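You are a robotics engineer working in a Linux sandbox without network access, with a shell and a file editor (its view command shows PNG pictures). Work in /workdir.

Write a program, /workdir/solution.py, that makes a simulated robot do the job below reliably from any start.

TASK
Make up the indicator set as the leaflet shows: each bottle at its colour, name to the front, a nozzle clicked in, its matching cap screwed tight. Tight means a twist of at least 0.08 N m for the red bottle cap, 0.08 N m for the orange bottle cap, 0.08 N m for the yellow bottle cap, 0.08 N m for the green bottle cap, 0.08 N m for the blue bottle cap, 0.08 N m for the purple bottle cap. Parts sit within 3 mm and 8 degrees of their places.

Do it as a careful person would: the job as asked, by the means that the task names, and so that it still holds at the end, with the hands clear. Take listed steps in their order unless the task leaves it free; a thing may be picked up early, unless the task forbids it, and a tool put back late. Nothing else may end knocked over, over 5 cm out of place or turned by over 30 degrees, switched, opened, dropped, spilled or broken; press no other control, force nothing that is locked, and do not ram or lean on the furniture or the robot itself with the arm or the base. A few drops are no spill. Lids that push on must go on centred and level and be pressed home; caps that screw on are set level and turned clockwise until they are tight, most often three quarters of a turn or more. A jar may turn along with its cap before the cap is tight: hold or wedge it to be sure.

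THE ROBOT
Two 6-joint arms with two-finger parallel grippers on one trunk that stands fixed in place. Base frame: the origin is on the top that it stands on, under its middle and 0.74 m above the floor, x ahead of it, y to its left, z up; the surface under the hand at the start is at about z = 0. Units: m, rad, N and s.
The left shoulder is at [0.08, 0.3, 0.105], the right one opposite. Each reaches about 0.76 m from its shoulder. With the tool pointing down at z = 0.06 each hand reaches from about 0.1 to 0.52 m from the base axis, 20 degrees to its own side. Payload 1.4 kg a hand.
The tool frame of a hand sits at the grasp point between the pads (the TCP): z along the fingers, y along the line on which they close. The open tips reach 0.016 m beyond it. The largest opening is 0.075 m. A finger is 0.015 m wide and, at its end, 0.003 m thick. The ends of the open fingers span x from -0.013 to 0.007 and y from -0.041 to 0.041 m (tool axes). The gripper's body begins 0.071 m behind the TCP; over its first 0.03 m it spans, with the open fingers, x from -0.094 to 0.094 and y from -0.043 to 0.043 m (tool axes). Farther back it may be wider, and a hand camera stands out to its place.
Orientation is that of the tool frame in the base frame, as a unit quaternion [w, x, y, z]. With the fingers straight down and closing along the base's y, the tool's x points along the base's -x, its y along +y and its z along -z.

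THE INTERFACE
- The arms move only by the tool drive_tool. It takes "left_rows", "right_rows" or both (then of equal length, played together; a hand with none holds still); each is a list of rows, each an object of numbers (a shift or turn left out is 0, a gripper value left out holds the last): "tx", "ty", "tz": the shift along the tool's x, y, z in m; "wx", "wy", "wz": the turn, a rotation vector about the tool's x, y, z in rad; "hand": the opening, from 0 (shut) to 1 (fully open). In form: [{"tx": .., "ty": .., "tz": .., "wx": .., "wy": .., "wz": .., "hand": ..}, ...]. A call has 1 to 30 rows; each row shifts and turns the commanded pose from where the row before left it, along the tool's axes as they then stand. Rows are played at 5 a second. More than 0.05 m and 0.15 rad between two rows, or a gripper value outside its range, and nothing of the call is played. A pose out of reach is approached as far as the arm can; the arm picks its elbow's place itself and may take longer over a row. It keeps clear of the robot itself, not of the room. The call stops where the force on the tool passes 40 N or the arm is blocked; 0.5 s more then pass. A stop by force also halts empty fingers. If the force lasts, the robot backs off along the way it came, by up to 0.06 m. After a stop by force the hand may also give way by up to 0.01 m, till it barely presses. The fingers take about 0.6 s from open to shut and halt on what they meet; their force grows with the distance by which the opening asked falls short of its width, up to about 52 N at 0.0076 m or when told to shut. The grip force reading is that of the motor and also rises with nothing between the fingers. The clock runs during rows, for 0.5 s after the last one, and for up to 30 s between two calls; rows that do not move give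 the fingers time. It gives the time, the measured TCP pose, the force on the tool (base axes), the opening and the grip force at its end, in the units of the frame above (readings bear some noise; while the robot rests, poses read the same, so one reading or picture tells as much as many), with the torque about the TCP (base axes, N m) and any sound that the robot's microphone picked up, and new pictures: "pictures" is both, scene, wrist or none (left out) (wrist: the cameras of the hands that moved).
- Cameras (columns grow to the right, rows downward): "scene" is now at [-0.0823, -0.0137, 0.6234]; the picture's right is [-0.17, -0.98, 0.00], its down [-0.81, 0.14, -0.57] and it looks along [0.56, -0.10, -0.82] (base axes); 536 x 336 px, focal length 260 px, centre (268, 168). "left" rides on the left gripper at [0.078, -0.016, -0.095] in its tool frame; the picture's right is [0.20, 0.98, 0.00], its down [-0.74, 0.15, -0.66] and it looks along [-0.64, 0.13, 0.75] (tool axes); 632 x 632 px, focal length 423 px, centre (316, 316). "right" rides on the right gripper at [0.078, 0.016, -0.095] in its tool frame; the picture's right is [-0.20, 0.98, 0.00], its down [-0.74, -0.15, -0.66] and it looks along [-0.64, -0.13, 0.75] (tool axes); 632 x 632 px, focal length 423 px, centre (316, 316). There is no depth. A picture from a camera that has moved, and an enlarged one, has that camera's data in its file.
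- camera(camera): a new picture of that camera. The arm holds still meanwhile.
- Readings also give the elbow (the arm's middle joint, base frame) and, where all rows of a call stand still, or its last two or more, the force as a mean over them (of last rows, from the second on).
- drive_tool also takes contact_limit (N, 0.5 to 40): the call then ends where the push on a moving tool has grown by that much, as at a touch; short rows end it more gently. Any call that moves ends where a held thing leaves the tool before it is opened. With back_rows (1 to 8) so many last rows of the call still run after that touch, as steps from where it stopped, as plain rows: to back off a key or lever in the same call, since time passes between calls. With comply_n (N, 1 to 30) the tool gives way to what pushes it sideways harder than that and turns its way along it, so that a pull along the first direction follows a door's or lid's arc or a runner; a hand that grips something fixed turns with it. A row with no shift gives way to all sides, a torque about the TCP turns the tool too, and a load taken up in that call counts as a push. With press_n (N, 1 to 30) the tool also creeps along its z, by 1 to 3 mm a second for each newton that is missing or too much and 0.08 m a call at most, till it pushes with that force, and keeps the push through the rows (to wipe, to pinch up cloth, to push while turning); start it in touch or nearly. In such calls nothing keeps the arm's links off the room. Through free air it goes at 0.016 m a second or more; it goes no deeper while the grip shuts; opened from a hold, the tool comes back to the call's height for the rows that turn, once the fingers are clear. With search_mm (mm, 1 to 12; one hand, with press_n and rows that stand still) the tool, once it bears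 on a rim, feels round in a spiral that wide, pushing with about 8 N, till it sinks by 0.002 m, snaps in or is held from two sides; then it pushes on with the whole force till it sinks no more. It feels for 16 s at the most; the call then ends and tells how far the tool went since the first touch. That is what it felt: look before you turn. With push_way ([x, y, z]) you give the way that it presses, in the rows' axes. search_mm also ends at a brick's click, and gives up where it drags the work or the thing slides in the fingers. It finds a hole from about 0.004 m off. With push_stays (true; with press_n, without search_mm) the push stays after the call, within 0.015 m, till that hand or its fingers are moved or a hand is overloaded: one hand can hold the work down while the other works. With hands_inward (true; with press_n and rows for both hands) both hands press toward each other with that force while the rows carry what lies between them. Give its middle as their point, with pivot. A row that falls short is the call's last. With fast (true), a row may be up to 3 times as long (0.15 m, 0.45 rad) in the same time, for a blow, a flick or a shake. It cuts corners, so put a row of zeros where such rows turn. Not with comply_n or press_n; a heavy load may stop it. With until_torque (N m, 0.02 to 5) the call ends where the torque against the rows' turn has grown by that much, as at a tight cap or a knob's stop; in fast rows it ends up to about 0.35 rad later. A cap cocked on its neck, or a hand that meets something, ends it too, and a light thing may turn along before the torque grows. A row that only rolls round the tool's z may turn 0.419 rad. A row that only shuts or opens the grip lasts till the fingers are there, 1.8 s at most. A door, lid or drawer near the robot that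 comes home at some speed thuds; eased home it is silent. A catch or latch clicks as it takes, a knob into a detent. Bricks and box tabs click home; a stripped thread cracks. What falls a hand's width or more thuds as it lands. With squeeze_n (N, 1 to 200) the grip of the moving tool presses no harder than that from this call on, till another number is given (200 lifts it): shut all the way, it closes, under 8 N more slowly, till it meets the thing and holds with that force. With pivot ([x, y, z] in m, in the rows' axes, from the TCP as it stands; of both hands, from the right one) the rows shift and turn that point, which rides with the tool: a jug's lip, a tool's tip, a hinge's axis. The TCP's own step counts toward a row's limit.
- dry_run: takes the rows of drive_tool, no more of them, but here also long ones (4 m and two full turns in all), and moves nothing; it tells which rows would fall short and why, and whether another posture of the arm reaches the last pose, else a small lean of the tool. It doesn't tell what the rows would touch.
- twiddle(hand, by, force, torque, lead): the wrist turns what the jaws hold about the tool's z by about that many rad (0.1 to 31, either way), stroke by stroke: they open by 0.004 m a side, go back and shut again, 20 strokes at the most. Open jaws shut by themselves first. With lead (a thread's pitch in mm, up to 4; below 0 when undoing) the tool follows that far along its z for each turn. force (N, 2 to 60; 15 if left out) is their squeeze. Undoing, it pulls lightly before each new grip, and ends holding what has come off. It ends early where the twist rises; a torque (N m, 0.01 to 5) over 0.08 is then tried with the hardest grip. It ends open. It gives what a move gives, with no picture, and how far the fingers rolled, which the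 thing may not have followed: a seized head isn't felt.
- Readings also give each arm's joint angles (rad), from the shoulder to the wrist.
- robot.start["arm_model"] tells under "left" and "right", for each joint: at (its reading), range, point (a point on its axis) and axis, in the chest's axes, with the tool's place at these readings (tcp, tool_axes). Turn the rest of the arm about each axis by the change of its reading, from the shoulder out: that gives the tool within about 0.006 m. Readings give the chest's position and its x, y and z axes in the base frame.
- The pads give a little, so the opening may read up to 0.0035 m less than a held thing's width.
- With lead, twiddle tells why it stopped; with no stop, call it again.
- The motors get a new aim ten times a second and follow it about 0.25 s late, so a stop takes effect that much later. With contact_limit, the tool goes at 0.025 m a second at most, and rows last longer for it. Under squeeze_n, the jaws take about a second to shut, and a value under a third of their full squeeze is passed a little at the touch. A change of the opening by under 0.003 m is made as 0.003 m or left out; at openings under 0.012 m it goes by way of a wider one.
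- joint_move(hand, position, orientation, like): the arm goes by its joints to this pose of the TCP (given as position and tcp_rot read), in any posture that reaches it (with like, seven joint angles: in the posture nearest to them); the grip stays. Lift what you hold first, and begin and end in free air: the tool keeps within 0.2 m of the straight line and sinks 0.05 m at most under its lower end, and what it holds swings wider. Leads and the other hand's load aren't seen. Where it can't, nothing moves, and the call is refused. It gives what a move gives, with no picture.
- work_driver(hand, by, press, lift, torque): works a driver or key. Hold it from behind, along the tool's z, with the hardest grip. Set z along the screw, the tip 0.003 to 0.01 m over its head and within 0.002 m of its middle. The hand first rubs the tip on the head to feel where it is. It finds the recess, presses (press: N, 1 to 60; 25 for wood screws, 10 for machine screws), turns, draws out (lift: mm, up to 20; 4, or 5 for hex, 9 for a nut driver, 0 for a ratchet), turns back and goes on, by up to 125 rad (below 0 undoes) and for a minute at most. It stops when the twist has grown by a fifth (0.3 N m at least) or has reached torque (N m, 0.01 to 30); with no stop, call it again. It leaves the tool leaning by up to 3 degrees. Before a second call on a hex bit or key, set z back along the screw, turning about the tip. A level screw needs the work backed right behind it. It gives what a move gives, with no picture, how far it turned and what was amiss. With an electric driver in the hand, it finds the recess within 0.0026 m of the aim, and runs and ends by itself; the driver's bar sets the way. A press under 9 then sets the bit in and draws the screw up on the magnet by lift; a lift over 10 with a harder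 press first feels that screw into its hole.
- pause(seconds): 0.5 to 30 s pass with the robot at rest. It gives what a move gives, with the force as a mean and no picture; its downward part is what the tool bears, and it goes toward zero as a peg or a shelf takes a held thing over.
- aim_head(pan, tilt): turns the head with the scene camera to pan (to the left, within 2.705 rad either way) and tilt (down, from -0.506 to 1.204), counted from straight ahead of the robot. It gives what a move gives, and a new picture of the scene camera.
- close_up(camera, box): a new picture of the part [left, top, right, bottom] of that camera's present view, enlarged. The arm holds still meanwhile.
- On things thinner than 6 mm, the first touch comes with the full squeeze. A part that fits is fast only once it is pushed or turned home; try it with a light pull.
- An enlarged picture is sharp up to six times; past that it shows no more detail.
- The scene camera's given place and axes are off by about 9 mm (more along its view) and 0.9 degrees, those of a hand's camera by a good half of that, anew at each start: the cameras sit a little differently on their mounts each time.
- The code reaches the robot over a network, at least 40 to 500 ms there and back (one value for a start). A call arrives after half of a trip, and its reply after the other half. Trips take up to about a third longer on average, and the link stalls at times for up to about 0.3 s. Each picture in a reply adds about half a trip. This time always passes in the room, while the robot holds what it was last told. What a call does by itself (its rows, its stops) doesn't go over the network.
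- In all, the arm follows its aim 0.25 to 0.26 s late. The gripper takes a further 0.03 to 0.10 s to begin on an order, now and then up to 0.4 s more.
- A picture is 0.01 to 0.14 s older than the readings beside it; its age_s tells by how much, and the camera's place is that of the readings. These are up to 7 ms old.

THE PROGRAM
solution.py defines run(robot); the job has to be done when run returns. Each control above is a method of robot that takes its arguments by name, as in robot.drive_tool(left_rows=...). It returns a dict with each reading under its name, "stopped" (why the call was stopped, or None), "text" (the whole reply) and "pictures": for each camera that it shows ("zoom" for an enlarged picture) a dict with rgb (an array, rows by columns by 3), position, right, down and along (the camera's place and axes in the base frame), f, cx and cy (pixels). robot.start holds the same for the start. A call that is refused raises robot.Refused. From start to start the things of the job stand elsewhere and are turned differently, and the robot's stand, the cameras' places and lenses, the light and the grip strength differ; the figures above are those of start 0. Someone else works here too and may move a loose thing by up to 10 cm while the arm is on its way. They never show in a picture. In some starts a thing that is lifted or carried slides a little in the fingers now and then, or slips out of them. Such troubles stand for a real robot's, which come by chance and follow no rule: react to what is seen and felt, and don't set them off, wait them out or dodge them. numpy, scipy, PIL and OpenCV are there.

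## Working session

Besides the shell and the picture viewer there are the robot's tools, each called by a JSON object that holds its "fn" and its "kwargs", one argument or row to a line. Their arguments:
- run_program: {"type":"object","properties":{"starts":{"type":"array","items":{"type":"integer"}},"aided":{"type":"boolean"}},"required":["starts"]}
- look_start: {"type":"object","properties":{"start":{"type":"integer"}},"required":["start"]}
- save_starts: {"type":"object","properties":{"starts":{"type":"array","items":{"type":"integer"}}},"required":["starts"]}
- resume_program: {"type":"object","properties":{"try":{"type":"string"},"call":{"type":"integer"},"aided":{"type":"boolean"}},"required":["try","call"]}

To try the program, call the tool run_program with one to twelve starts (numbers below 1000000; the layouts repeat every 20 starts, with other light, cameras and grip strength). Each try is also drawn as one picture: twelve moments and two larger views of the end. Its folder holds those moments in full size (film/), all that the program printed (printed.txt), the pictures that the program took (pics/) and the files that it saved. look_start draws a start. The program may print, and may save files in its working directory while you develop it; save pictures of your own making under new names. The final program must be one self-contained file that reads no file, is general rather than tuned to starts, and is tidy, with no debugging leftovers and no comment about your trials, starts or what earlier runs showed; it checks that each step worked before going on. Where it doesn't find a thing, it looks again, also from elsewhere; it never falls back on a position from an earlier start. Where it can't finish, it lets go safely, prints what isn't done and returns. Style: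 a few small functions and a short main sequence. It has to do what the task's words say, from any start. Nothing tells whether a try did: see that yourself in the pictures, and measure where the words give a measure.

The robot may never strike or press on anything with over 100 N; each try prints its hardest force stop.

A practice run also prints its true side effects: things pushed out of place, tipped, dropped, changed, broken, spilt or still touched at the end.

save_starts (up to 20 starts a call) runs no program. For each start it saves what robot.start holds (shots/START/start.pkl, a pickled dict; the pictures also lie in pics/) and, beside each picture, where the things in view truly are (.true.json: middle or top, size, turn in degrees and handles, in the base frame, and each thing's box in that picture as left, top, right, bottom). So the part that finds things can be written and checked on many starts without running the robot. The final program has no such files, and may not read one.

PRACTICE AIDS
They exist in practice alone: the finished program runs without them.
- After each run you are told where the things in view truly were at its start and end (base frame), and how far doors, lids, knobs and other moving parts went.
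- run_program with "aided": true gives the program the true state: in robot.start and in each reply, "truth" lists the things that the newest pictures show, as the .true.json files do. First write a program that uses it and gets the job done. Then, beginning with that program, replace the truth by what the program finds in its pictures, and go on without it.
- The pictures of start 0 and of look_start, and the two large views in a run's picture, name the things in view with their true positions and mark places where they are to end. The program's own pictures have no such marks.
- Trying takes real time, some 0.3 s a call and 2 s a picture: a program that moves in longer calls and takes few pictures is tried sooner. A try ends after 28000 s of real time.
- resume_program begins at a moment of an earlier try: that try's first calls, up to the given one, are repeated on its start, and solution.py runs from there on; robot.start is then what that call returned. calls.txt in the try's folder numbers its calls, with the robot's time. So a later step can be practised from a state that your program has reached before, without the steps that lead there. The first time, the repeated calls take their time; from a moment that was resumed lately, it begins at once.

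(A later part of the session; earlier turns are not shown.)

View /tmp/m0.png

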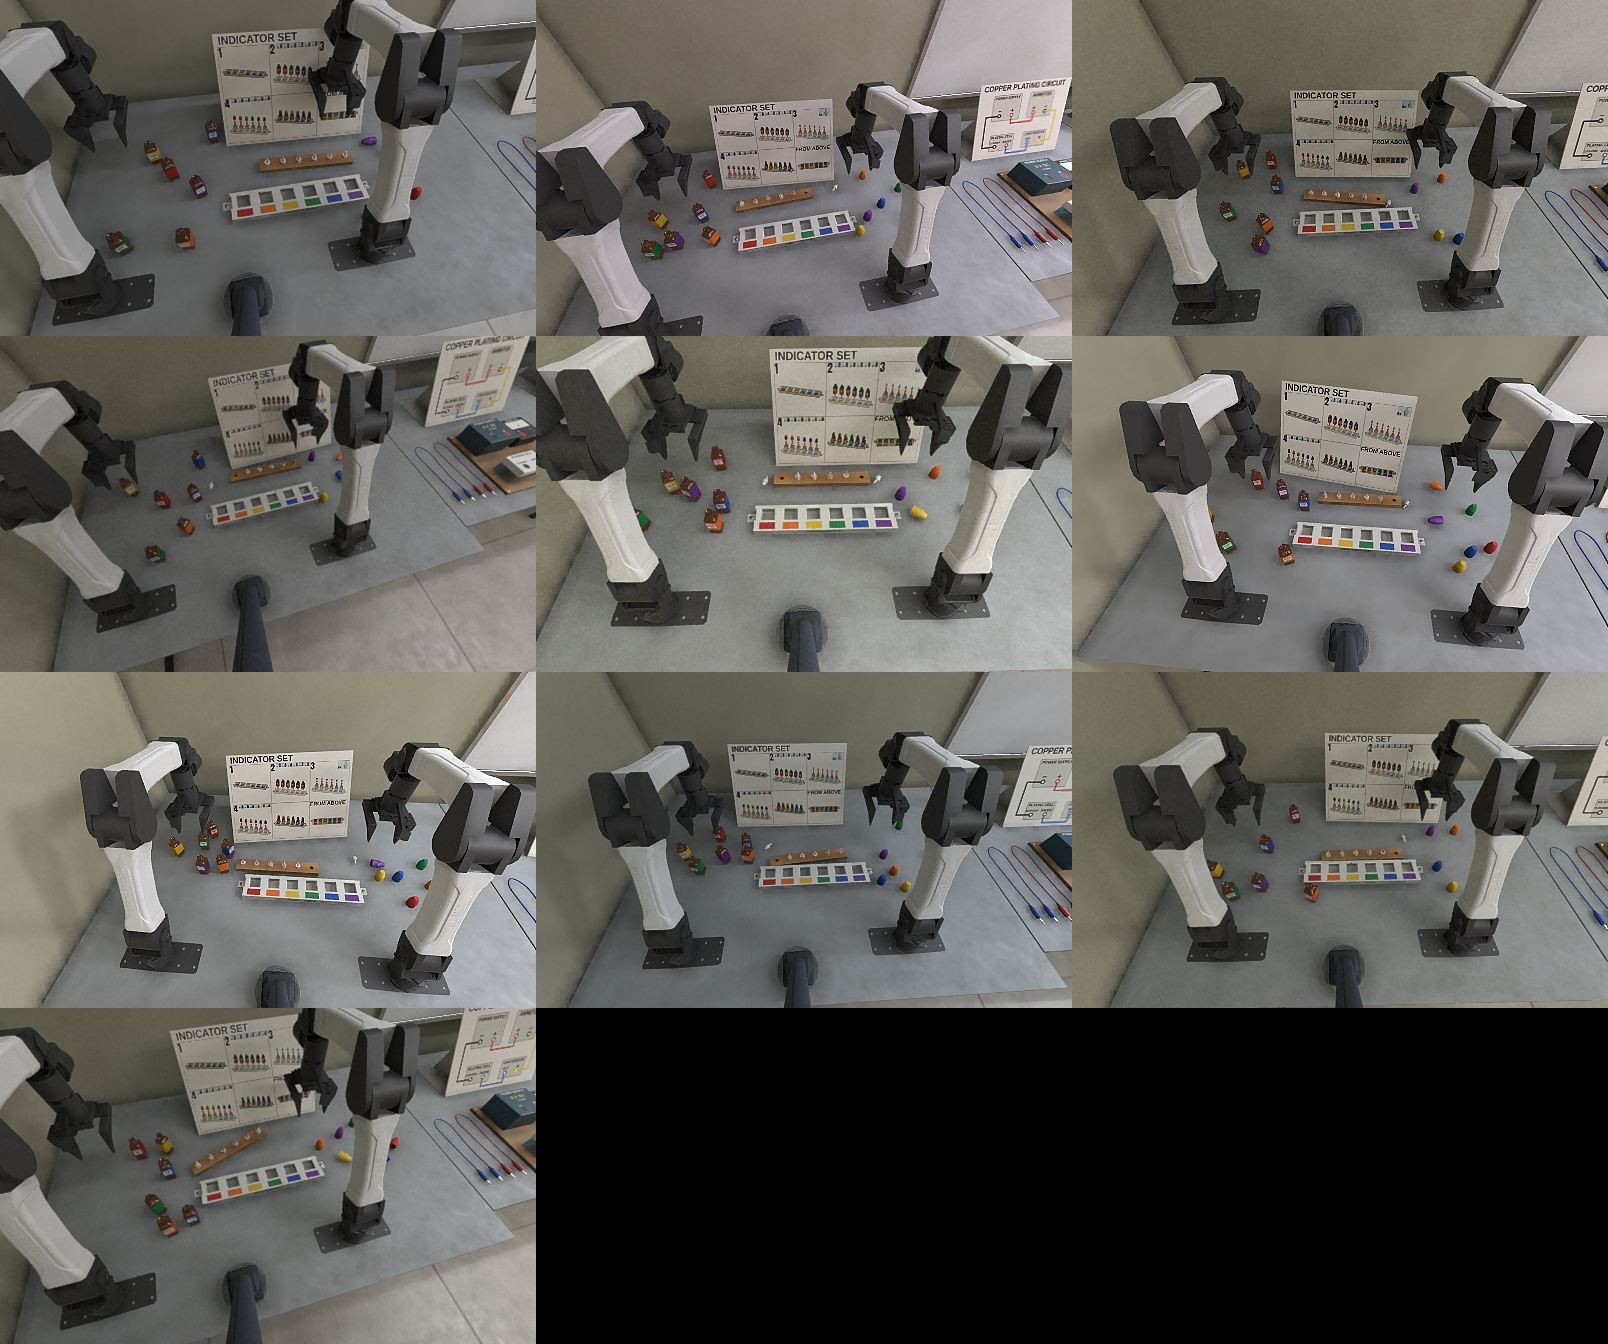

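View /tmp/m1.png

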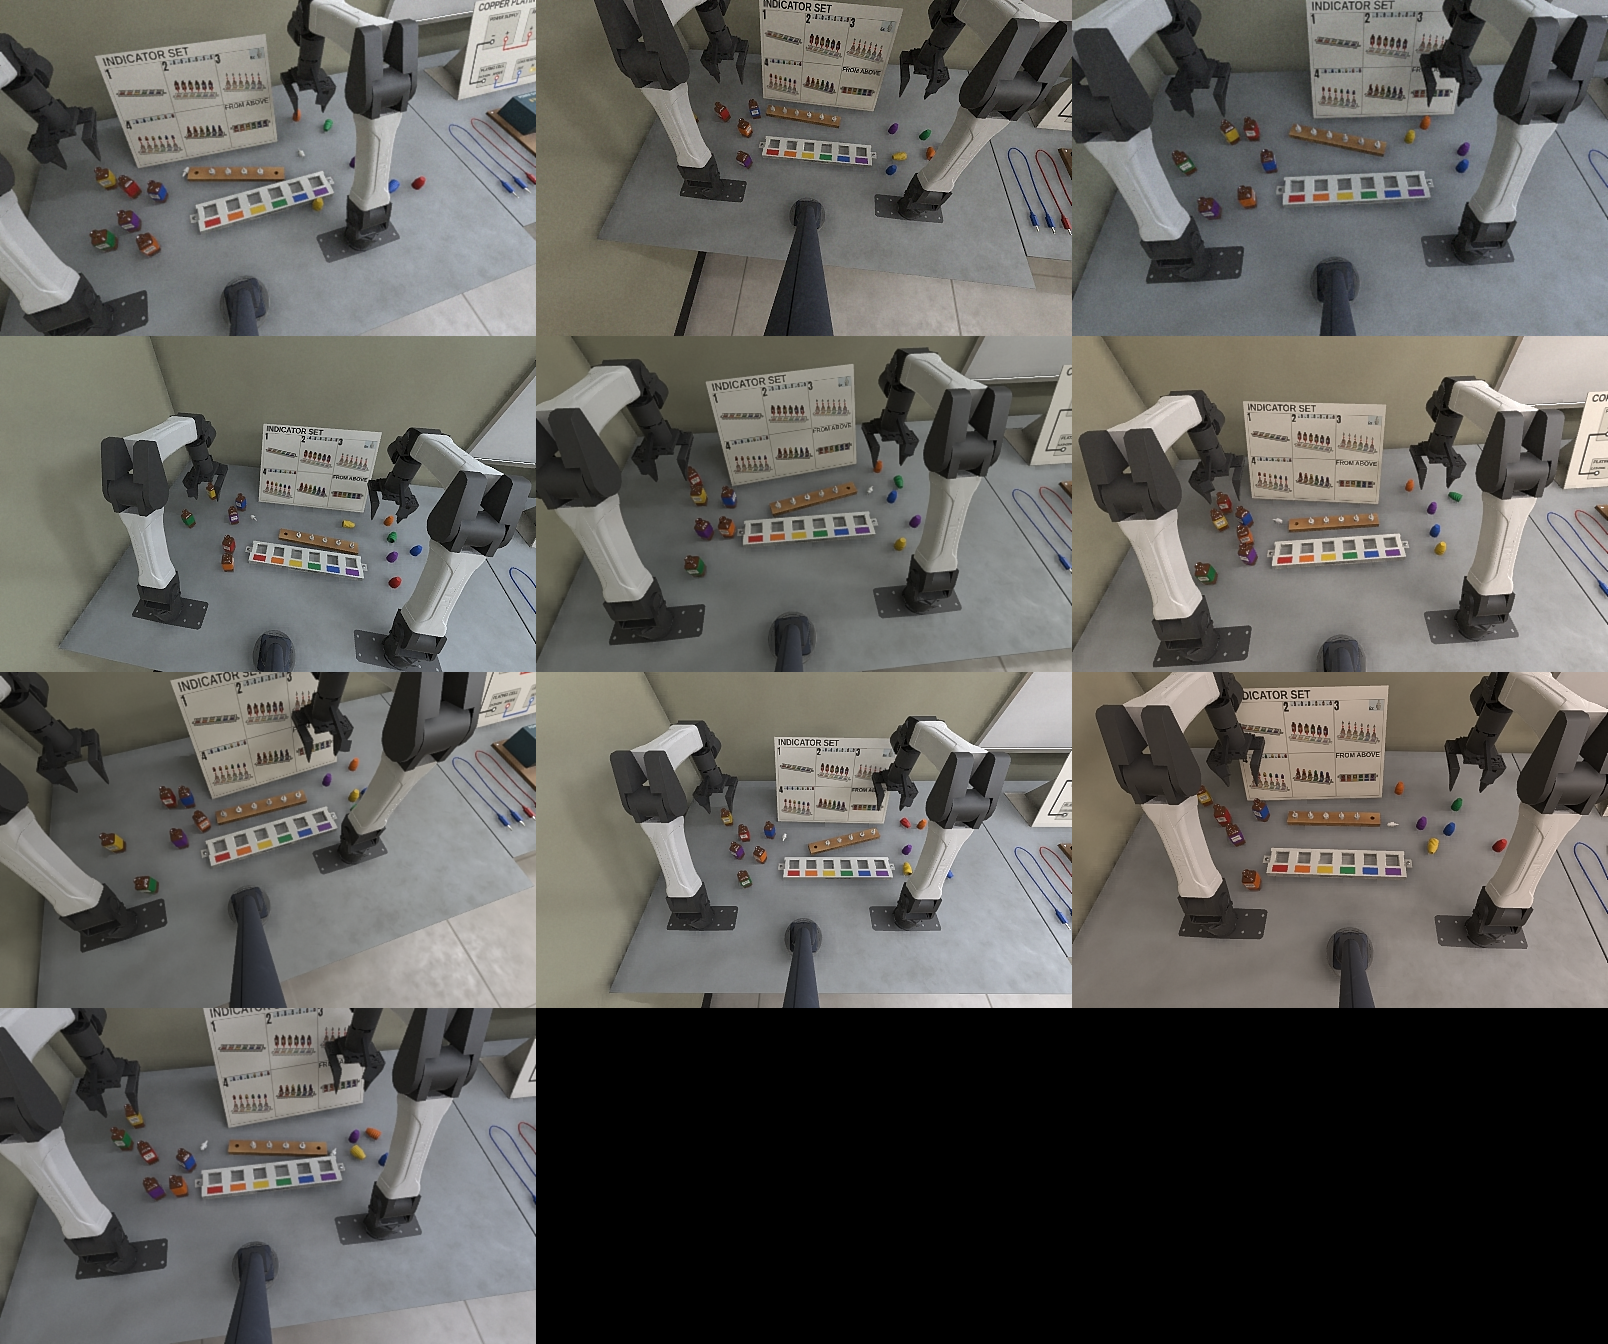

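```bash
cd /workdir; python3 -c "
import json
names=set()
for i in range(6,20):
    th={}
    L=[]
    for c in ['scene']:
      d=json.load(open(f'/workdir/shots/{i}/pics/000_{c}.true.json'))
      for t in d['things']:
        if 'yaw' not in t: print('??',t); continue
        n=t['name']
        s=n.split()[0][:3]+('B' if 'dropper bottle' in n else 'C' if 'cap' in n else '')
        if n=='dropper nozzle' and t['tilt']==0: continue
        L.append('%s(%d,%d,%d%s)'%(s,t['centre'][0]*1000,t['centre'][1]*1000,t['yaw'],' L' if t['tilt'] else ''))
    print(i,' '.join(L))
"
cat > solution.py <<'E'
import numpy as np
def run(robot):
    r=robot.close_up(camera='scene',box=[225,45,385,180])
    r=robot.close_up(camera='scene',box=[210,150,390,240])
    r=robot.close_up(camera='scene',box=[220,160,300,220])
    print(r['text']); print({k:v for k,v in r['pictures']['zoom'].items() if k!='rgb'}, r['pictures']['zoom']['rgb'].shape)
    print([m for m in dir(robot) if not m.startswith('_')])
E
```

```text
6 redB(482,264,-52) oraB(331,195,-155) yelB(390,368,65) greB(424,281,-77) bluB(396,189,-26) purB(324,257,-94) redC(248,-382,-122) oraC(308,-459,-69) yelC(331,-310,-59) greC(385,-459,-85) bluC(333,-366,-70) dro(394,-246,-4 L) purC(380,-316,-99 L) noz(348,17,-90) lea(571,-15,-82)
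7 redB(450,276,-101) oraB(347,161,-104) yelB(371,379,-64) greB(311,321,-99) bluB(404,169,-81) purB(353,244,56) oraC(270,-331,-79) yelC(210,-348,-68) greC(474,-419,-90) bluC(238,-280,-50) purC(338,-316,-122) noz(343,-50,-84) lea(600,10,-91)
8 redB(505,169,-69) oraB(193,90,-114) yelB(274,393,-97) greB(202,322,-67) bluB(369,248,-104) purB(229,244,-102) oraC(431,-408,-97) yelC(210,-328,-120) bluC(283,-305,-110) dro(401,-222,15 L) purC(428,-322,-77) lea(582,-160,-93) noz(333,-70,-89)
9 redB(464,230,-89) oraB(188,157,-75) yelB(462,153,50) greB(257,184,32) bluB(365,149,-83) purB(203,97,-84) redC(295,-566,-51 L) oraC(347,-322,-126) yelC(281,-381,-140 L) greC(413,-474,-110) purC(376,-405,-90) lea(600,-161,-89) noz(406,-41,-68)
10 redB(354,223,130) oraB(182,183,-73) yelB(400,283,-86) greB(222,279,-90) bluB(317,154,-112) purB(255,224,-93) dro(377,81,-35 L) redC(143,-527,-71) oraC(490,-302,-68) yelC(167,-237,-90) greC(418,-382,140 L) bluC(155,-451,118 L) dro(344,-261,-171 L) purC(260,-395,-116)
11 redB(329,333,-117) oraB(271,239,-19) bluB(353,223,-69) purB(154,215,-109) oraC(253,-389,-3 L) yelC(228,-282,104 L) greC(321,-378,-120) bluC(175,-253,-61) purC(335,-271,-64) noz(361,50,-96) lea(520,-3,-93)
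12 redB(404,210,-89) oraB(200,198,7) yelB(397,268,-139) greB(305,368,-55) bluB(298,155,10) purB(177,281,-86) oraC(417,-280,-113) yelC(369,-226,-128) bluC(268,-345,-89) purC(321,-364,-74) lea(556,-169,-91)
13 redB(271,190,-97) oraB(208,175,11) yelB(500,331,-123) greB(349,367,155) bluB(460,198,-108) purB(391,209,-62) dro(412,137,51 L) redC(238,-333,-65) oraC(478,-366,-95) yelC(439,-216,-92 L) greC(410,-366,-31 L) bluC(362,-429,-85) purC(324,-344,-93) noz(348,-103,-94) lea(606,-70,-88)
14 redB(469,277,-59) oraB(280,160,-103) yelB(398,251,-93) greB(178,228,-91) bluB(383,162,-10) purB(281,220,70) oraC(480,-315,-67) yelC(198,-299,-97) greC(411,-366,177 L) bluC(354,-324,-80) dro(395,-269,143 L) purC(264,-365,-119) noz(375,-90,-77) lea(578,-29,-81)
?? {'name': 'blue test lead', 'centre': [0.25, -0.684, 0.003], 'corners': [[0.133, -0.662, 0.007], [0.133, -0.706, 0.007], [0.351, -0.699, 0.002], [0.353, -0.673, 0.002]], 'top_z': 0.007, 'box': [475, 176, 536, 245]}
15 redB(454,335,-81) oraB(324,248,-71) yelB(387,335,-60) greB(217,327,-89) bluB(391,263,-124) purB(265,231,-107) dro(391,170,-111 L) oraC(499,-269,-85) yelC(251,-292,-75) greC(443,-406,47 L) bluC(310,-296,-72) purC(395,-314,-91) lea(561,42,-98) noz(369,-4,-90)
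16 redB(368,139,-96) oraB(262,63,-67) yelB(270,297,-95) greB(128,225,-103) bluB(353,88,88) purB(229,130,179) oraC(325,-438,-91) yelC(217,-384,-85) bluC(208,-429,-170 L) purC(296,-332,-94) lea(450,-185,-87) noz(269,-113,-91)
17 redB(349,218,-79) oraB(258,149,-115) yelB(425,298,-78) greB(171,187,-63) bluB(363,126,163) purB(276,231,-116) redC(412,-399,-157 L) oraC(404,-456,-75) yelC(218,-348,-7 L) bluC(203,-475,-149 L) purC(290,-367,-112) noz(332,-150,-74) lea(520,-109,-92)
?? {'name': 'blue test lead', 'centre': [0.2, -0.634, 0.003], 'corners': [[0.083, -0.612, 0.007], [0.083, -0.656, 0.007], [0.301, -0.649, 0.002], [0.303, -0.623, 0.002]], 'top_z': 0.007, 'box': [502, 170, 536, 242]}
18 redB(350,371,-79) oraB(157,245,-87) yelB(426,452,-59) bluB(372,264,-110) purB(287,318,-60) redC(285,-401,-122) oraC(485,-148,-99) yelC(277,-221,160 L) greC(424,-314,-96) bluC(335,-276,-57) dro(352,-120,92 L) purC(352,-200,-72) lea(541,122,-87) noz(367,53,-90)
19 redB(322,255,-63) oraB(212,170,-174) yelB(452,304,-76) greB(375,328,-95) bluB(285,153,-129) purB(213,229,27) dro(346,111,149 L) oraC(322,-368,45 L) yelC(260,-308,-152 L) bluC(230,-371,-71) dro(276,-242,-130 L) purC(314,-311,-105)
```

{"fn": "run_program", "kwargs": {
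  "starts": [5],
  "aided": true
}}

```text
start 5: the program ran to its end; ended at 1 s after 3 calls; force stops 0; side effects: none; picture: runs/002_start5/film.png
truly, at the start (base frame, m): red dropper bottle middle [0.453, 0.331, 0.038], turned -72.0 degrees; orange dropper bottle middle [0.194, 0.173, 0.038], turned -63.0 degrees; yellow dropper bottle middle [0.303, 0.449, 0.038], turned -76.0 degrees; green dropper bottle middle [0.216, 0.347, 0.038], turned -49.0 degrees; blue dropper bottle middle [0.376, 0.157, 0.038], turned -85.0 degrees; purple dropper bottle middle [0.418, 0.236, 0.038], turned -66.0 degrees; red bottle cap middle [0.27, -0.391, 0.02], turned -61.0 degrees; orange bottle cap middle [0.496, -0.278, 0.013], turned -120.0 degrees; yellow bottle cap middle [0.205, -0.29, 0.02], turned -110.0 degrees; green bottle cap middle [0.4, -0.37, 0.02], turned -82.0 degrees; blue bottle cap middle [0.252, -0.332, 0.02], turned -69.0 degrees; dropper nozzle middle [0.41, -0.168, 0.007], turned -123.0 degrees; purple bottle cap middle [0.353, -0.251, 0.013], turned 97.0 degrees; nozzle block middle [0.417, -0.017, 0.008], turned -89.0 degrees; leaflet middle [0.584, 0.053, 0.133], turned -99.0 degrees; blue test lead middle [0.25, -0.684, 0.003]
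truly, at the end (base frame, m): red dropper bottle middle [0.453, 0.331, 0.038], turned -72.0 degrees; orange dropper bottle middle [0.194, 0.173, 0.038], turned -63.0 degrees; yellow dropper bottle middle [0.303, 0.449, 0.038], turned -76.0 degrees; green dropper bottle middle [0.216, 0.347, 0.038], turned -49.0 degrees; blue dropper bottle middle [0.376, 0.157, 0.038], turned -85.0 degrees; purple dropper bottle middle [0.418, 0.236, 0.038], turned -66.0 degrees; dropper nozzle middle [0.415, 0.096, 0.024], turned -89.0 degrees; red bottle cap middle [0.27, -0.391, 0.02], turned -61.0 degrees; dropper nozzle middle [0.416, 0.051, 0.024], turned -89.0 degrees; orange bottle cap middle [0.496, -0.278, 0.013], turned -120.0 degrees; dropper nozzle middle [0.417, 0.006, 0.024], turned -89.0 degrees; yellow bottle cap middle [0.205, -0.29, 0.02], turned -110.0 degrees; dropper nozzle middle [0.417, -0.039, 0.024], turned -89.0 degrees; green bottle cap middle [0.4, -0.37, 0.02], turned -82.0 degrees; dropper nozzle middle [0.418, -0.084, 0.024], turned -89.0 degrees; blue bottle cap middle [0.252, -0.332, 0.02], turned -69.0 degrees
5.60 times; it has an f, cx and cy of its own
{'position': array([-0.0784,  0.0061,  0.627 ]), 'right': array([ 0.0742, -0.9972,  0.    ]), 'down': array([-0.7961, -0.0592, -0.6023]), 'along': array([ 0.6006,  0.0447, -0.7983]), 'f': 1305.7, 'cx': 312.8, 'cy': 44.8, 'age_s': 0.033} (336, 536, 3)
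['Refused', 'start']
```

```bash
cd /workdir; ls -R runs/002_start5; cat runs/002_start5/printed.txt | cut -c1-300| head -40; python3 -c "
from PIL import Image
import glob
fs=sorted(glob.glob('runs/002_start5/pics/*zoom*.png'))
W=Image.new('RGB',(1072,336*4))
y=0
for f in fs[:2]:
    im=Image.open(f); print(im.size); W.paste(im.resize((im.width*2,im.height*2),Image.LANCZOS),(0,y)); y+=im.height*2
W.crop((0,0,1072,y)).save('/tmp/a.png')
"
```

```text
runs/002_start5:
calls.txt
film
film.png
pics
printed.txt
solution.py

runs/002_start5/film:
00_0s.png
01_0s.png
02_0s.png
03_0s.png
04_0s.png
05_0s.png
06_1s.png
07_1s.png
08_1s.png
09_1s.png
10_1s.png
11_1s.png

runs/002_start5/pics:
000_left.json
000_left.png
000_right.json
000_right.png
000_scene.json
000_scene.png
001_zoom.json
001_zoom.png
002_zoom.json
002_zoom.png
003_zoom.json
003_zoom.png
5.60 times; it has an f, cx and cy of its own
{'position': array([-0.0784,  0.0061,  0.627 ]), 'right': array([ 0.0742, -0.9972,  0.    ]), 'down': array([-0.7961, -0.0592, -0.6023]), 'along': array([ 0.6006,  0.0447, -0.7983]), 'f': 1305.7, 'cx': 312.8, 'cy': 44.8, 'age_s': 0.033} (336, 536, 3)
['Refused', 'start']
(536, 336)
(536, 336)
```

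View /tmp/a.png

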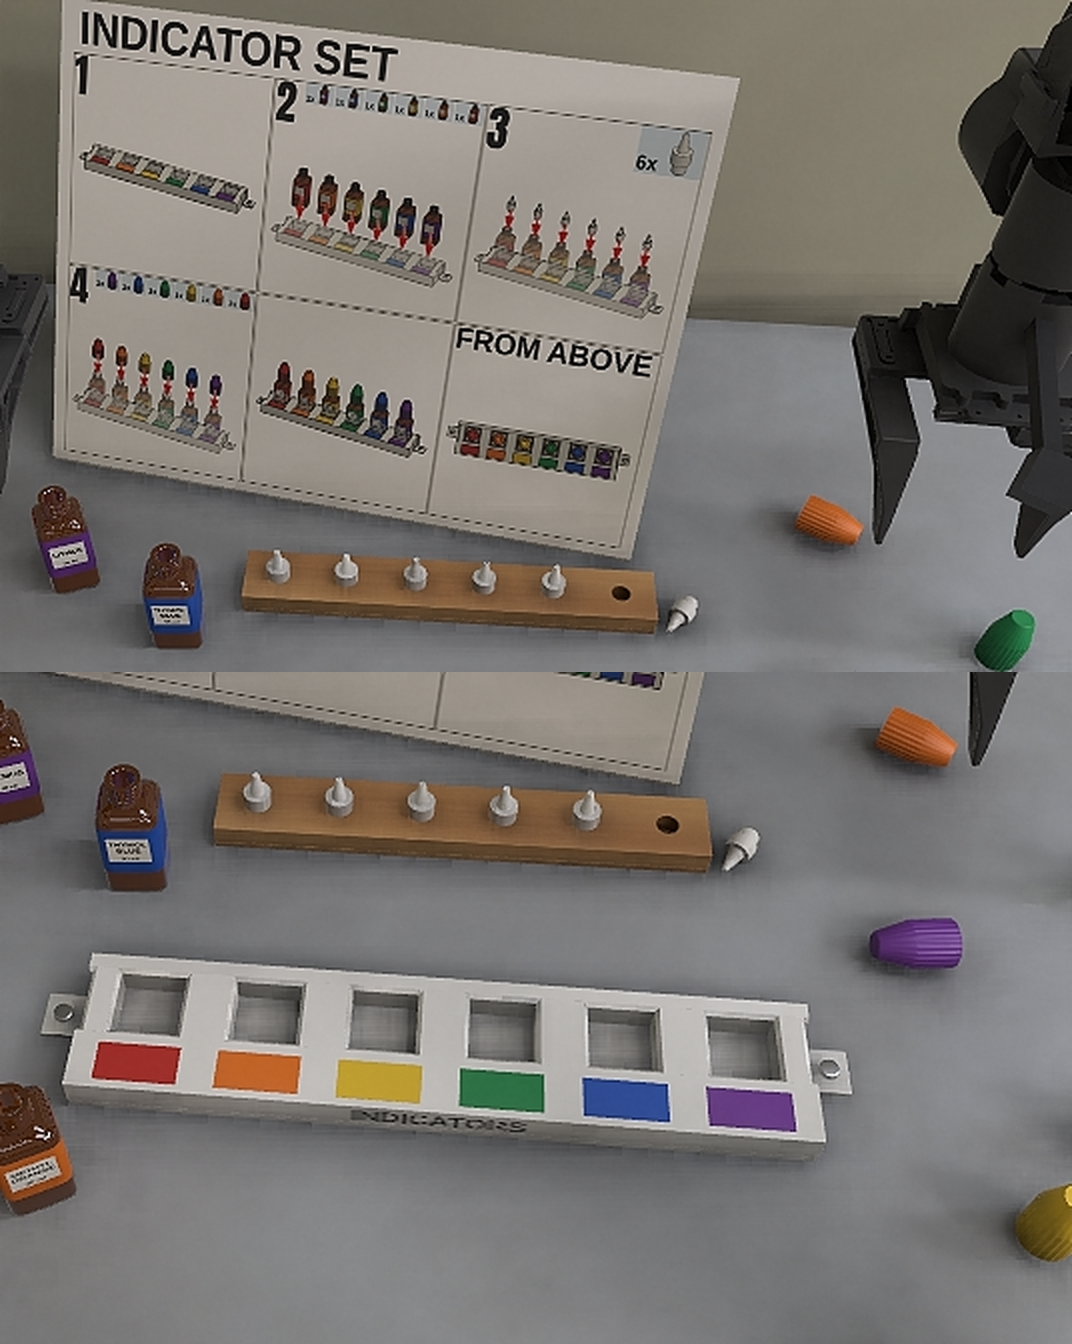

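{"fn": "look_start", "kwargs": {
  "start": 5
}}

```text
clock: 0.0
left_position: [0.3965, 0.2971, 0.1169]
left_tcp_rot: [-0.007, 0.0, 1.0, -0.002]
left_ft_force: [-0.4, -0.1, 0.1]
left_ft_torque: [-0.01, -0.03, 0.01]
left_gripper_width: 0.075
left_grip_force: 0.1
left_joint angles: [0.007, 0.438, 0.0, 1.323, 1.395, 1.567, 0.007]
left_elbow: [0.192, 0.299, 0.3441]
right_position: [0.3966, -0.2971, 0.1218]
right_tcp_rot: [-0.013, -0.008, 1.0, 0.002]
right_ft_force: [-0.1, 0.3, 0.2]
right_ft_torque: [0.0, 0.01, 0.01]
right_gripper_width: 0.075
right_grip_force: 0.1
right_joint angles: [0.007, 0.452, 0.0, 1.286, 1.429, 1.566, -0.009]
right_elbow: [0.1949, -0.299, 0.3431]
chest position: [0.0, 0.0, 0.1053]
chest axes: [[1.0, 0.0, 0.0], [0.0, 1.0, 0.0], [0.0, 0.0, 1.0]]
head pan, tilt: [0.075, 0.925]
pictures: runs/003_start5/pics/000_scene.png, runs/003_start5/pics/000_right.png, runs/003_start5/pics/000_left.png
```

```bash
cd /workdir; cat runs/002_start5/calls.txt; ls; ls pics
```

```text
1 0.2 s close_up
2 0.7 s close_up
3 1.2 s close_up
pics
runs
shots
solution.py
start0
```

```bash
cd /workdir; python3 -c "
from PIL import Image
im=Image.open('runs/003_start5/pics/000_scene.png'); im.resize((1072,672),Image.LANCZOS).save('/tmp/a.png')
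print(Image.open('runs/002_start5/film.png').size)"
```

```text
(1280, 1000)
```

View /workdir/runs/002_start5/film.png

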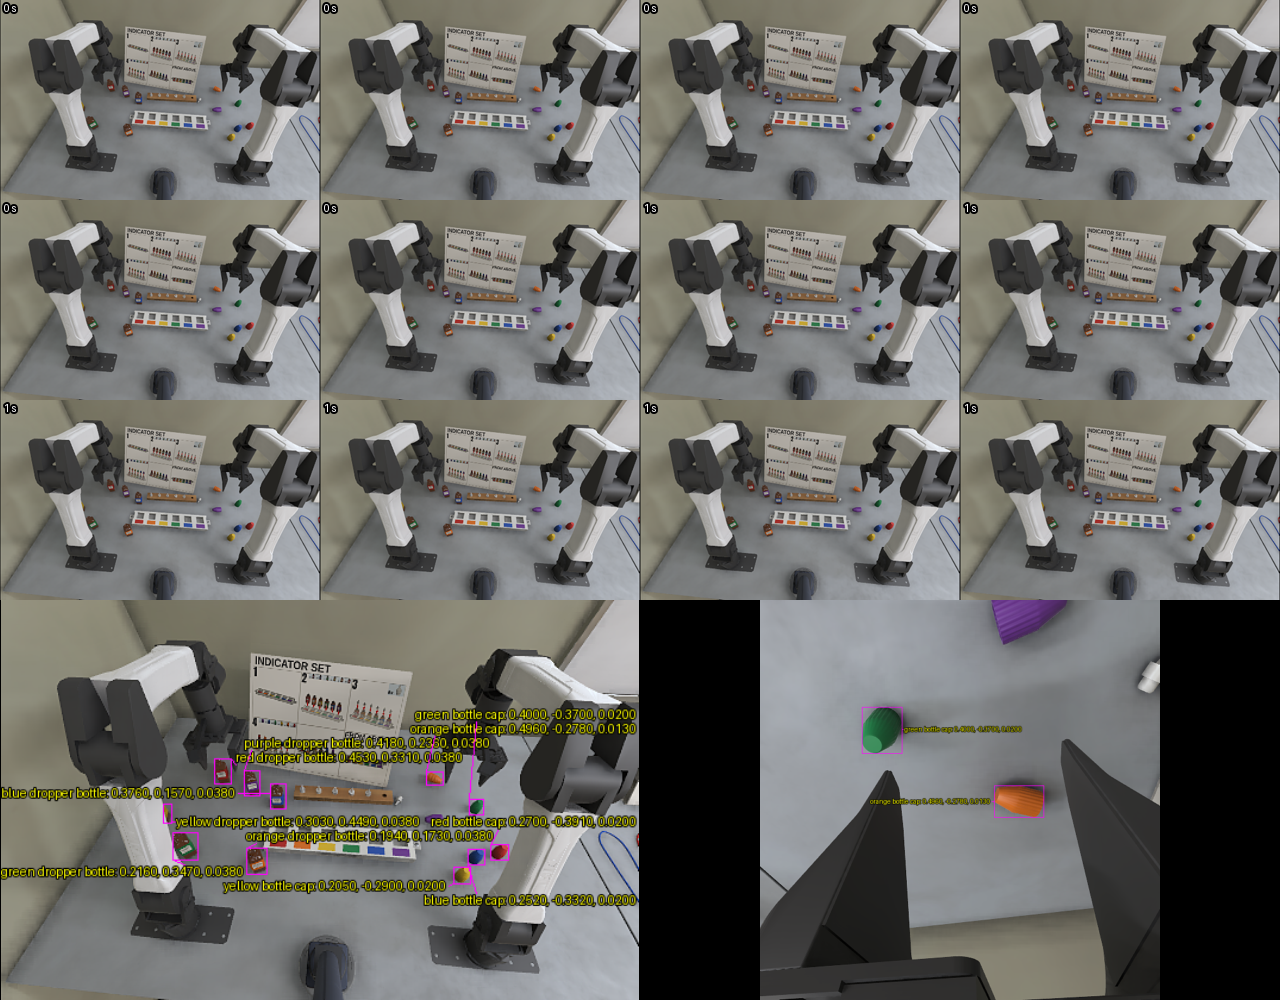

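```bash
mkdir -p /workdir/dev && cd /workdir/dev && cat > kin.py <<'E'
import numpy as np
from scipy.spatial.transform import Rotation as Rot
UP=np.array([0,0,1.])
def rot(v): return Rot.from_rotvec(v).as_matrix()
def rotvec(R): return Rot.from_matrix(R).as_rotvec()
def quat(q): return Rot.from_quat([q[1],q[2],q[3],q[0]]).as_matrix()
DOWN=np.diag([-1.,1,-1])
SIDE={'left':1,'right':-1}
def fk(side,q):
    """q = yaw, shoulder, elbow, wrist pitch, wrist yaw, roll (yaw, wyaw, roll right-handed, about up / tool x / tool z)"""
    Rz=rot(UP*q[0]); Y=np.array([0,1.,0])
    p=np.array([0.02,0,0.105])+rot(Y*q[1])@UP*0.264
    p=p+rot(Y*(q[1]+q[2]-0.2404))@UP*0.2522
    R=rot(Y*(q[1]+q[2]+q[3])); p=p+R@UP*0.074
    R=R@rot([q[4],0,0])@rot(UP*q[5]); p=p+R@[0.044,0,0.1663]
    return np.array([0.06,0.3*SIDE[side],0])+Rz@p, Rz@R
def q_of(side,j):
    s=SIDE[side]
    return np.array([-s*j[0],j[1],j[3],j[4],-s*(j[5]-np.pi/2),-s*j[6]])
def ik(side,p,R):
    c=p-R@[0.044,0,0.1663]-[0.06,0.3*SIDE[side],0.105]
    yaw=np.arctan2(c[1],c[0]); Rl=rot(-UP*yaw)@R
    pitch=np.arctan2(Rl[0,2],Rl[2,2])%(2*np.pi); wy=-np.arcsin(Rl[1,2])
    M=(rot([0,pitch,0])@rot([wy,0,0])).T@Rl
    roll=np.arctan2(M[1,0],M[0,0])
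    r=np.hypot(c[0],c[1])-0.02-0.074*np.sin(pitch); z=c[2]-0.074*np.cos(pitch)
    d2=r*r+z*z; cb=(d2-0.264**2-0.2522**2)/(2*0.264*0.2522)
    if abs(cb)>1: return None
    b=np.arccos(cb); a=np.arctan2(r,z)-np.arctan2(0.2522*np.sin(b),0.264+0.2522*cb)
    b+=0.2404
    return np.array([yaw,a,b,pitch-a-b,wy,roll])
LO=np.array([-2.5,-1.536,0.035,-1.536,-1.536,-2.059]);HI=np.array([2.5,2.059,3.054,1.536,1.536,2.059])
def margin(side,p,R):
    q=ik(side,p,R)
    return -1 if q is None else min((q-LO).min(),(HI-q).min())
E
python3 -c "
from kin import *
import pickle
np.set_printoptions(precision=4,suppress=True)
for i in [0,5,7]:
  s=pickle.load(open(f'../shots/{i}/start.pkl','rb'))
  for h in SIDE:
    q=q_of(h,s['arm_model'][h]['at']); p,R=fk(h,q)
    print(h,p-s[h+'_position'],rotvec(R.T@quat(s[h+'_tcp_rot'])), ik(h,p,R)-q)
print('max TCP height with tool straight down vs radius, roll')
for roll in [0,45,90,110]:
  L=[]
  for r in np.arange(0.1,0.56,0.04):
    zs=[z for z in np.arange(0,0.3,0.002) if margin('right',np.array([0.06+r,-0.3,z]),DOWN@rot(UP*np.radians(roll)))>0.0]
    L.append('%.2f:%s'%(r,'%3d'%(max(zs)*1000) if zs else '---'))
  print(roll,' '.join(L))
print('tilt outward')
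for t in [5,10,20,30,45]:
  L=[]
  for r in np.arange(0.1,0.66,0.04):
    zs=[z for z in np.arange(0,0.4,0.002) if margin('right',np.array([0.06+r,-0.3,z]),rot([0,-np.radians(t),0])@DOWN)>0.0]
    L.append('%.2f:%s'%(r,'%3d'%(max(zs)*1000) if zs else '---'))
  print(t,' '.join(L))
"
cat > /tmp/rk.py <<'E'
import pickle,numpy as np,cv2
for i in range(20):
    s=pickle.load(open(f'/workdir/shots/{i}/start.pkl','rb')); P=s['pictures']['scene']
    im=P['rgb']; hsv=cv2.cvtColor(im,cv2.COLOR_RGB2HSV)
    xs=np.arange(0.1,0.5,0.002); ys=np.arange(-0.4,0.3,0.002)
    X,Y=np.meshgrid(xs,ys,indexing='ij'); D=np.stack([X,Y,X*0+0.02],-1)-P['position']
    u=D@P['right']/(D@P['along'])*P['f']+P['cx']; v=D@P['down']/(D@P['along'])*P['f']+P['cy']
    T=cv2.remap(im,u.astype('f4')-.5,v.astype('f4')-.5,cv2.INTER_LINEAR).astype(float)
    ch=T/(T.sum(-1,keepdims=True)+30); ch-=ch.mean(-1,keepdims=True)
    ch=cv2.blur(ch,(11,5))
    cols=np.array([[.7,.12,.12],[.9,.4,.1],[.85,.7,.1],[.1,.5,.2],[.1,.25,.7],[.45,.15,.6]]); cols=cols/cols.sum(1,keepdims=True)-1/3
    cols/=np.linalg.norm(cols,axis=1,keepdims=True)
    best=(-9,)
    for pitch in [0.05,0.052,0.054,0.056,.058,.06]:
      for a in np.radians(np.arange(-20,21,1)):
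        sc=[]
        for k in range(6):
            d=(k-2.5)*pitch*np.array([np.sin(a),-np.cos(a)])/0.002
            sc.append(cv2.warpAffine(ch@cols[k],np.array([[1,0,-d[1]],[0,1,-d[0]]]),ch.shape[1::-1]))
        sc=np.sum(sc,0); j=np.unravel_index(sc.argmax(),sc.shape)
        if sc[j]>best[0]: best=(sc[j],xs[j[0]],ys[j[1]],a,pitch)
    _,x,y,a,p=best
    S=np.array([[x+0.03*np.cos(a)+(k-2.5)*p*np.sin(a),y+0.03*np.sin(a)-(k-2.5)*p*np.cos(a)] for k in range(6)])
    print(i,'%.2f x %.3f y %.3f yaw %.0f pitch %.3f'%(best[0],x,y,np.degrees(a),p),'L',np.round(np.linalg.norm(S-[.06,.3],axis=1),2),'R',np.round(np.linalg.norm(S-[.06,-.3],axis=1),2), P['f'], P['position'])
E
python3 /tmp/rk.py
```

```text
left [-0.     -0.0001  0.    ] [0.0001 0.0005 0.0006] [-0. -0.  0. -0. -0. -0.]
right [-0.     -0.     -0.0001] [-0.     -0.0004  0.0007] [-0. -0.  0. -0.  0. -0.]
left [ 0.0001 -0.      0.    ] [ 0.0006 -0.0005  0.0007] [-0. -0.  0. -0.  0. -0.]
right [-0.0001 -0.0001  0.0001] [ 0.0013  0.0004 -0.0005] [ 0. -0. -0.  0.  0.  0.]
left [-0.0001 -0.0002  0.0001] [ 0.0001 -0.0001 -0.0011] [ 0. -0.  0. -0. -0.  0.]
right [ 0.     -0.      0.0001] [-0.0007  0.0009  0.0001] [ 0.  0.  0. -0. -0.  0.]
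max TCP height with tool straight down vs radius, roll
0 0.10:148 0.14:166 0.18:176 0.22:180 0.26:176 0.30:168 0.34:152 0.38:128 0.42: 90 0.46: 32 0.50:--- 0.54:---
45 0.10:144 0.14:162 0.18:174 0.22:178 0.26:178 0.30:170 0.34:158 0.38:136 0.42:104 0.46: 52 0.50:--- 0.54:---
90 0.10:126 0.14:150 0.18:166 0.22:176 0.26:180 0.30:176 0.34:168 0.38:152 0.42:128 0.46: 92 0.50: 36 0.54:---
110 0.10:116 0.14:142 0.18:160 0.22:172 0.26:178 0.30:178 0.34:172 0.38:160 0.42:138 0.46:108 0.50: 62 0.54:---
tilt outward
5 0.10:158 0.14:178 0.18:192 0.22:196 0.26:196 0.30:190 0.34:178 0.38:156 0.42:126 0.46: 78 0.50:--- 0.54:--- 0.58:--- 0.62:--- 0.66:---
10 0.10:168 0.14:192 0.18:208 0.22:216 0.26:218 0.30:212 0.34:202 0.38:184 0.42:158 0.46:116 0.50: 46 0.54:--- 0.58:--- 0.62:--- 0.66:---
20 0.10:194 0.14:222 0.18:242 0.22:254 0.26:260 0.30:258 0.34:252 0.38:238 0.42:216 0.46:184 0.50:134 0.54: 56 0.58:--- 0.62:--- 0.66:---
30 0.10:226 0.14:260 0.18:282 0.22:296 0.26:304 0.30:306 0.34:302 0.38:290 0.42:272 0.46:244 0.50:202 0.54:148 0.58: 68 0.62:--- 0.66:---
45 0.10:290 0.14:326 0.18:350 0.22:366 0.26:376 0.30:378 0.34:374 0.38:364 0.42:348 0.46:322 0.50:290 0.54:252 0.58:202 0.62:134 0.66: 26
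0 1.33 x 0.202 y -0.152 yaw 0 pitch 0.060 L [0.35 0.4  0.46 0.51 0.57 0.63] R [0.34 0.29 0.25 0.21 0.18 0.17] 260.2 [-0.0823 -0.0137  0.6234]
1 1.42 x 0.228 y -0.052 yaw 0 pitch 0.058 L [0.29 0.33 0.38 0.43 0.48 0.53] R [0.44 0.39 0.34 0.3  0.26 0.22] 213.0 [-0.0722 -0.0157  0.6371]
2 1.42 x 0.256 y -0.074 yaw 0 pitch 0.060 L [0.32 0.36 0.41 0.46 0.52 0.57] R [0.44 0.39 0.34 0.3  0.26 0.24] 222.7 [-0.0718 -0.0051  0.6359]
3 1.26 x 0.248 y -0.122 yaw -1 pitch 0.058 L [0.35 0.4  0.45 0.5  0.55 0.61] R [0.39 0.34 0.3  0.26 0.23 0.22] 210.4 [-0.0884 -0.0222  0.6194]
4 1.42 x 0.240 y -0.060 yaw 0 pitch 0.058 L [0.3  0.34 0.39 0.44 0.49 0.55] R [0.44 0.39 0.34 0.3  0.26 0.23] 269.9 [-0.0833 -0.0013  0.6211]
5 1.44 x 0.238 y -0.018 yaw 0 pitch 0.060 L [0.27 0.31 0.36 0.41 0.46 0.51] R [0.48 0.43 0.37 0.33 0.28 0.25] 233.2 [-0.0784  0.0061  0.627 ]
6 1.41 x 0.252 y -0.074 yaw 0 pitch 0.060 L [0.32 0.36 0.41 0.46 0.51 0.57] R [0.44 0.39 0.34 0.3  0.26 0.23] 220.8 [-0.0736  0.0066  0.6334]
7 1.37 x 0.252 y -0.056 yaw 0 pitch 0.058 L [0.31 0.35 0.4  0.44 0.5  0.55] R [0.45 0.4  0.35 0.31 0.27 0.24] 212.2 [-0.0759 -0.0042  0.6299]
8 1.36 x 0.248 y -0.072 yaw 0 pitch 0.058 L [0.31 0.36 0.41 0.46 0.51 0.56] R [0.43 0.38 0.34 0.3  0.26 0.23] 225.5 [-0.0775 -0.0007  0.6278]
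9 1.34 x 0.250 y -0.104 yaw 0 pitch 0.060 L [0.34 0.38 0.43 0.49 0.54 0.6 ] R [0.41 0.36 0.32 0.28 0.24 0.22] 238.4 [-0.0869 -0.0203  0.6202]
10 1.31 x 0.202 y -0.120 yaw 0 pitch 0.060 L [0.32 0.37 0.43 0.48 0.54 0.6 ] R [0.37 0.32 0.27 0.23 0.19 0.17] 253.3 [-0.0843 -0.0245  0.6242]
11 1.45 x 0.210 y -0.008 yaw -1 pitch 0.060 L [0.24 0.28 0.33 0.38 0.44 0.49] R [0.48 0.42 0.37 0.32 0.27 0.23] 200.0 [-0.0958  0.006   0.6101]
12 1.36 x 0.200 y -0.062 yaw 0 pitch 0.058 L [0.28 0.32 0.37 0.43 0.48 0.53] R [0.42 0.37 0.32 0.27 0.23 0.19] 271.1 [-0.0853 -0.0047  0.6193]
13 1.38 x 0.240 y -0.048 yaw 0 pitch 0.060 L [0.29 0.33 0.38 0.43 0.49 0.54] R [0.45 0.4  0.35 0.31 0.27 0.23] 207.2 [-0.0737  0.0147  0.6347]
14 1.41 x 0.244 y -0.052 yaw 0 pitch 0.058 L [0.3  0.34 0.39 0.44 0.49 0.54] R [0.45 0.4  0.35 0.31 0.27 0.24] 251.0 [-0.0805 -0.0074  0.6246]
15 1.43 x 0.250 y -0.028 yaw 0 pitch 0.060 L [0.28 0.32 0.37 0.42 0.47 0.53] R [0.48 0.42 0.37 0.33 0.29 0.25] 249.3 [-0.0751 -0.0064  0.6312]
16 1.26 x 0.148 y -0.116 yaw 0 pitch 0.060 L [0.29 0.35 0.4  0.46 0.52 0.58] R [0.35 0.3  0.24 0.19 0.15 0.12] 232.2 [-0.0976 -0.0195  0.6109]
17 1.30 x 0.202 y -0.112 yaw 0 pitch 0.058 L [0.32 0.37 0.42 0.47 0.53 0.58] R [0.37 0.32 0.28 0.23 0.2  0.18] 203.1 [-8.130e-02 -3.000e-04  6.233e-01]
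18 1.47 x 0.196 y 0.026 yaw 1 pitch 0.058 L [0.21 0.25 0.3  0.35 0.4  0.45] R [0.5  0.45 0.39 0.34 0.29 0.25] 257.7 [-0.0847  0.0031  0.6197]
19 1.34 x 0.210 y -0.062 yaw 0 pitch 0.060 L [0.28 0.33 0.38 0.43 0.49 0.54] R [0.43 0.37 0.32 0.28 0.23 0.2 ] 260.4 [-0.0894 -0.0095  0.6158]
```

```bash
cd /workdir/dev && cat > exp1.py <<'E'
import os,sys,pickle
def run(robot):
    np.set_printoptions(precision=4,suppress=True,linewidth=200)
    print(os.getcwd(), os.listdir('.'), os.path.exists('/workdir/dev/kin.py'))
    def show(r,tag):
        print(tag,'t=%.1f'%r['clock'],np.array(r['right_position']),np.degrees(rotvec(quat(r['right_tcp_rot'])@DOWN.T)).round(2),r['right_ft_force'],r['right_ft_torque'],r['stopped'])
    def go(rows,tag,**k):
        r=robot.drive_tool(right_rows=rows,**k); show(r,tag); return r
    show(robot.start,'start')
    r=go([{'tx':0.0}]*2,'zero'); print(r['text']); print(r.keys())
    go([{'tx':0.0}]*2,'zero')
    print(robot.dry_run(right_rows=[{'tx':0.05},{'tz':-0.1}])['text'])
    go([{'tx':0.04,'ty':0.03}]*3,'x-.12 y+.09')
    show(robot.pause(seconds=1),'pause')
    for k in range(6): go([{'tx':0.001}],'x-1')
    for k in range(10): go([{'tx':-0.001}],'x+1')
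    for k in range(6): go([{'ty':0.001}],'y+1')
    for k in range(10): go([{'ty':-0.001}],'y-1')
    for k in range(10): go([{'tz':0.001}],'z-1')
    for k in range(10): go([{'tz':-0.002}],'z+2')
    for k in range(5): go([{'wz':0.01}],'wz')
    for k in range(5): go([{'wz':-0.01}],'-wz')
    for k in range(5): go([{'wx':0.01}],'wx')
    for k in range(5): go([{'wx':-0.01}],'-wx')
    pickle.dump(1,open('test.pkl','wb'))
E
cat kin.py exp1.py > ../solution.py
```

```text
(no output)
```

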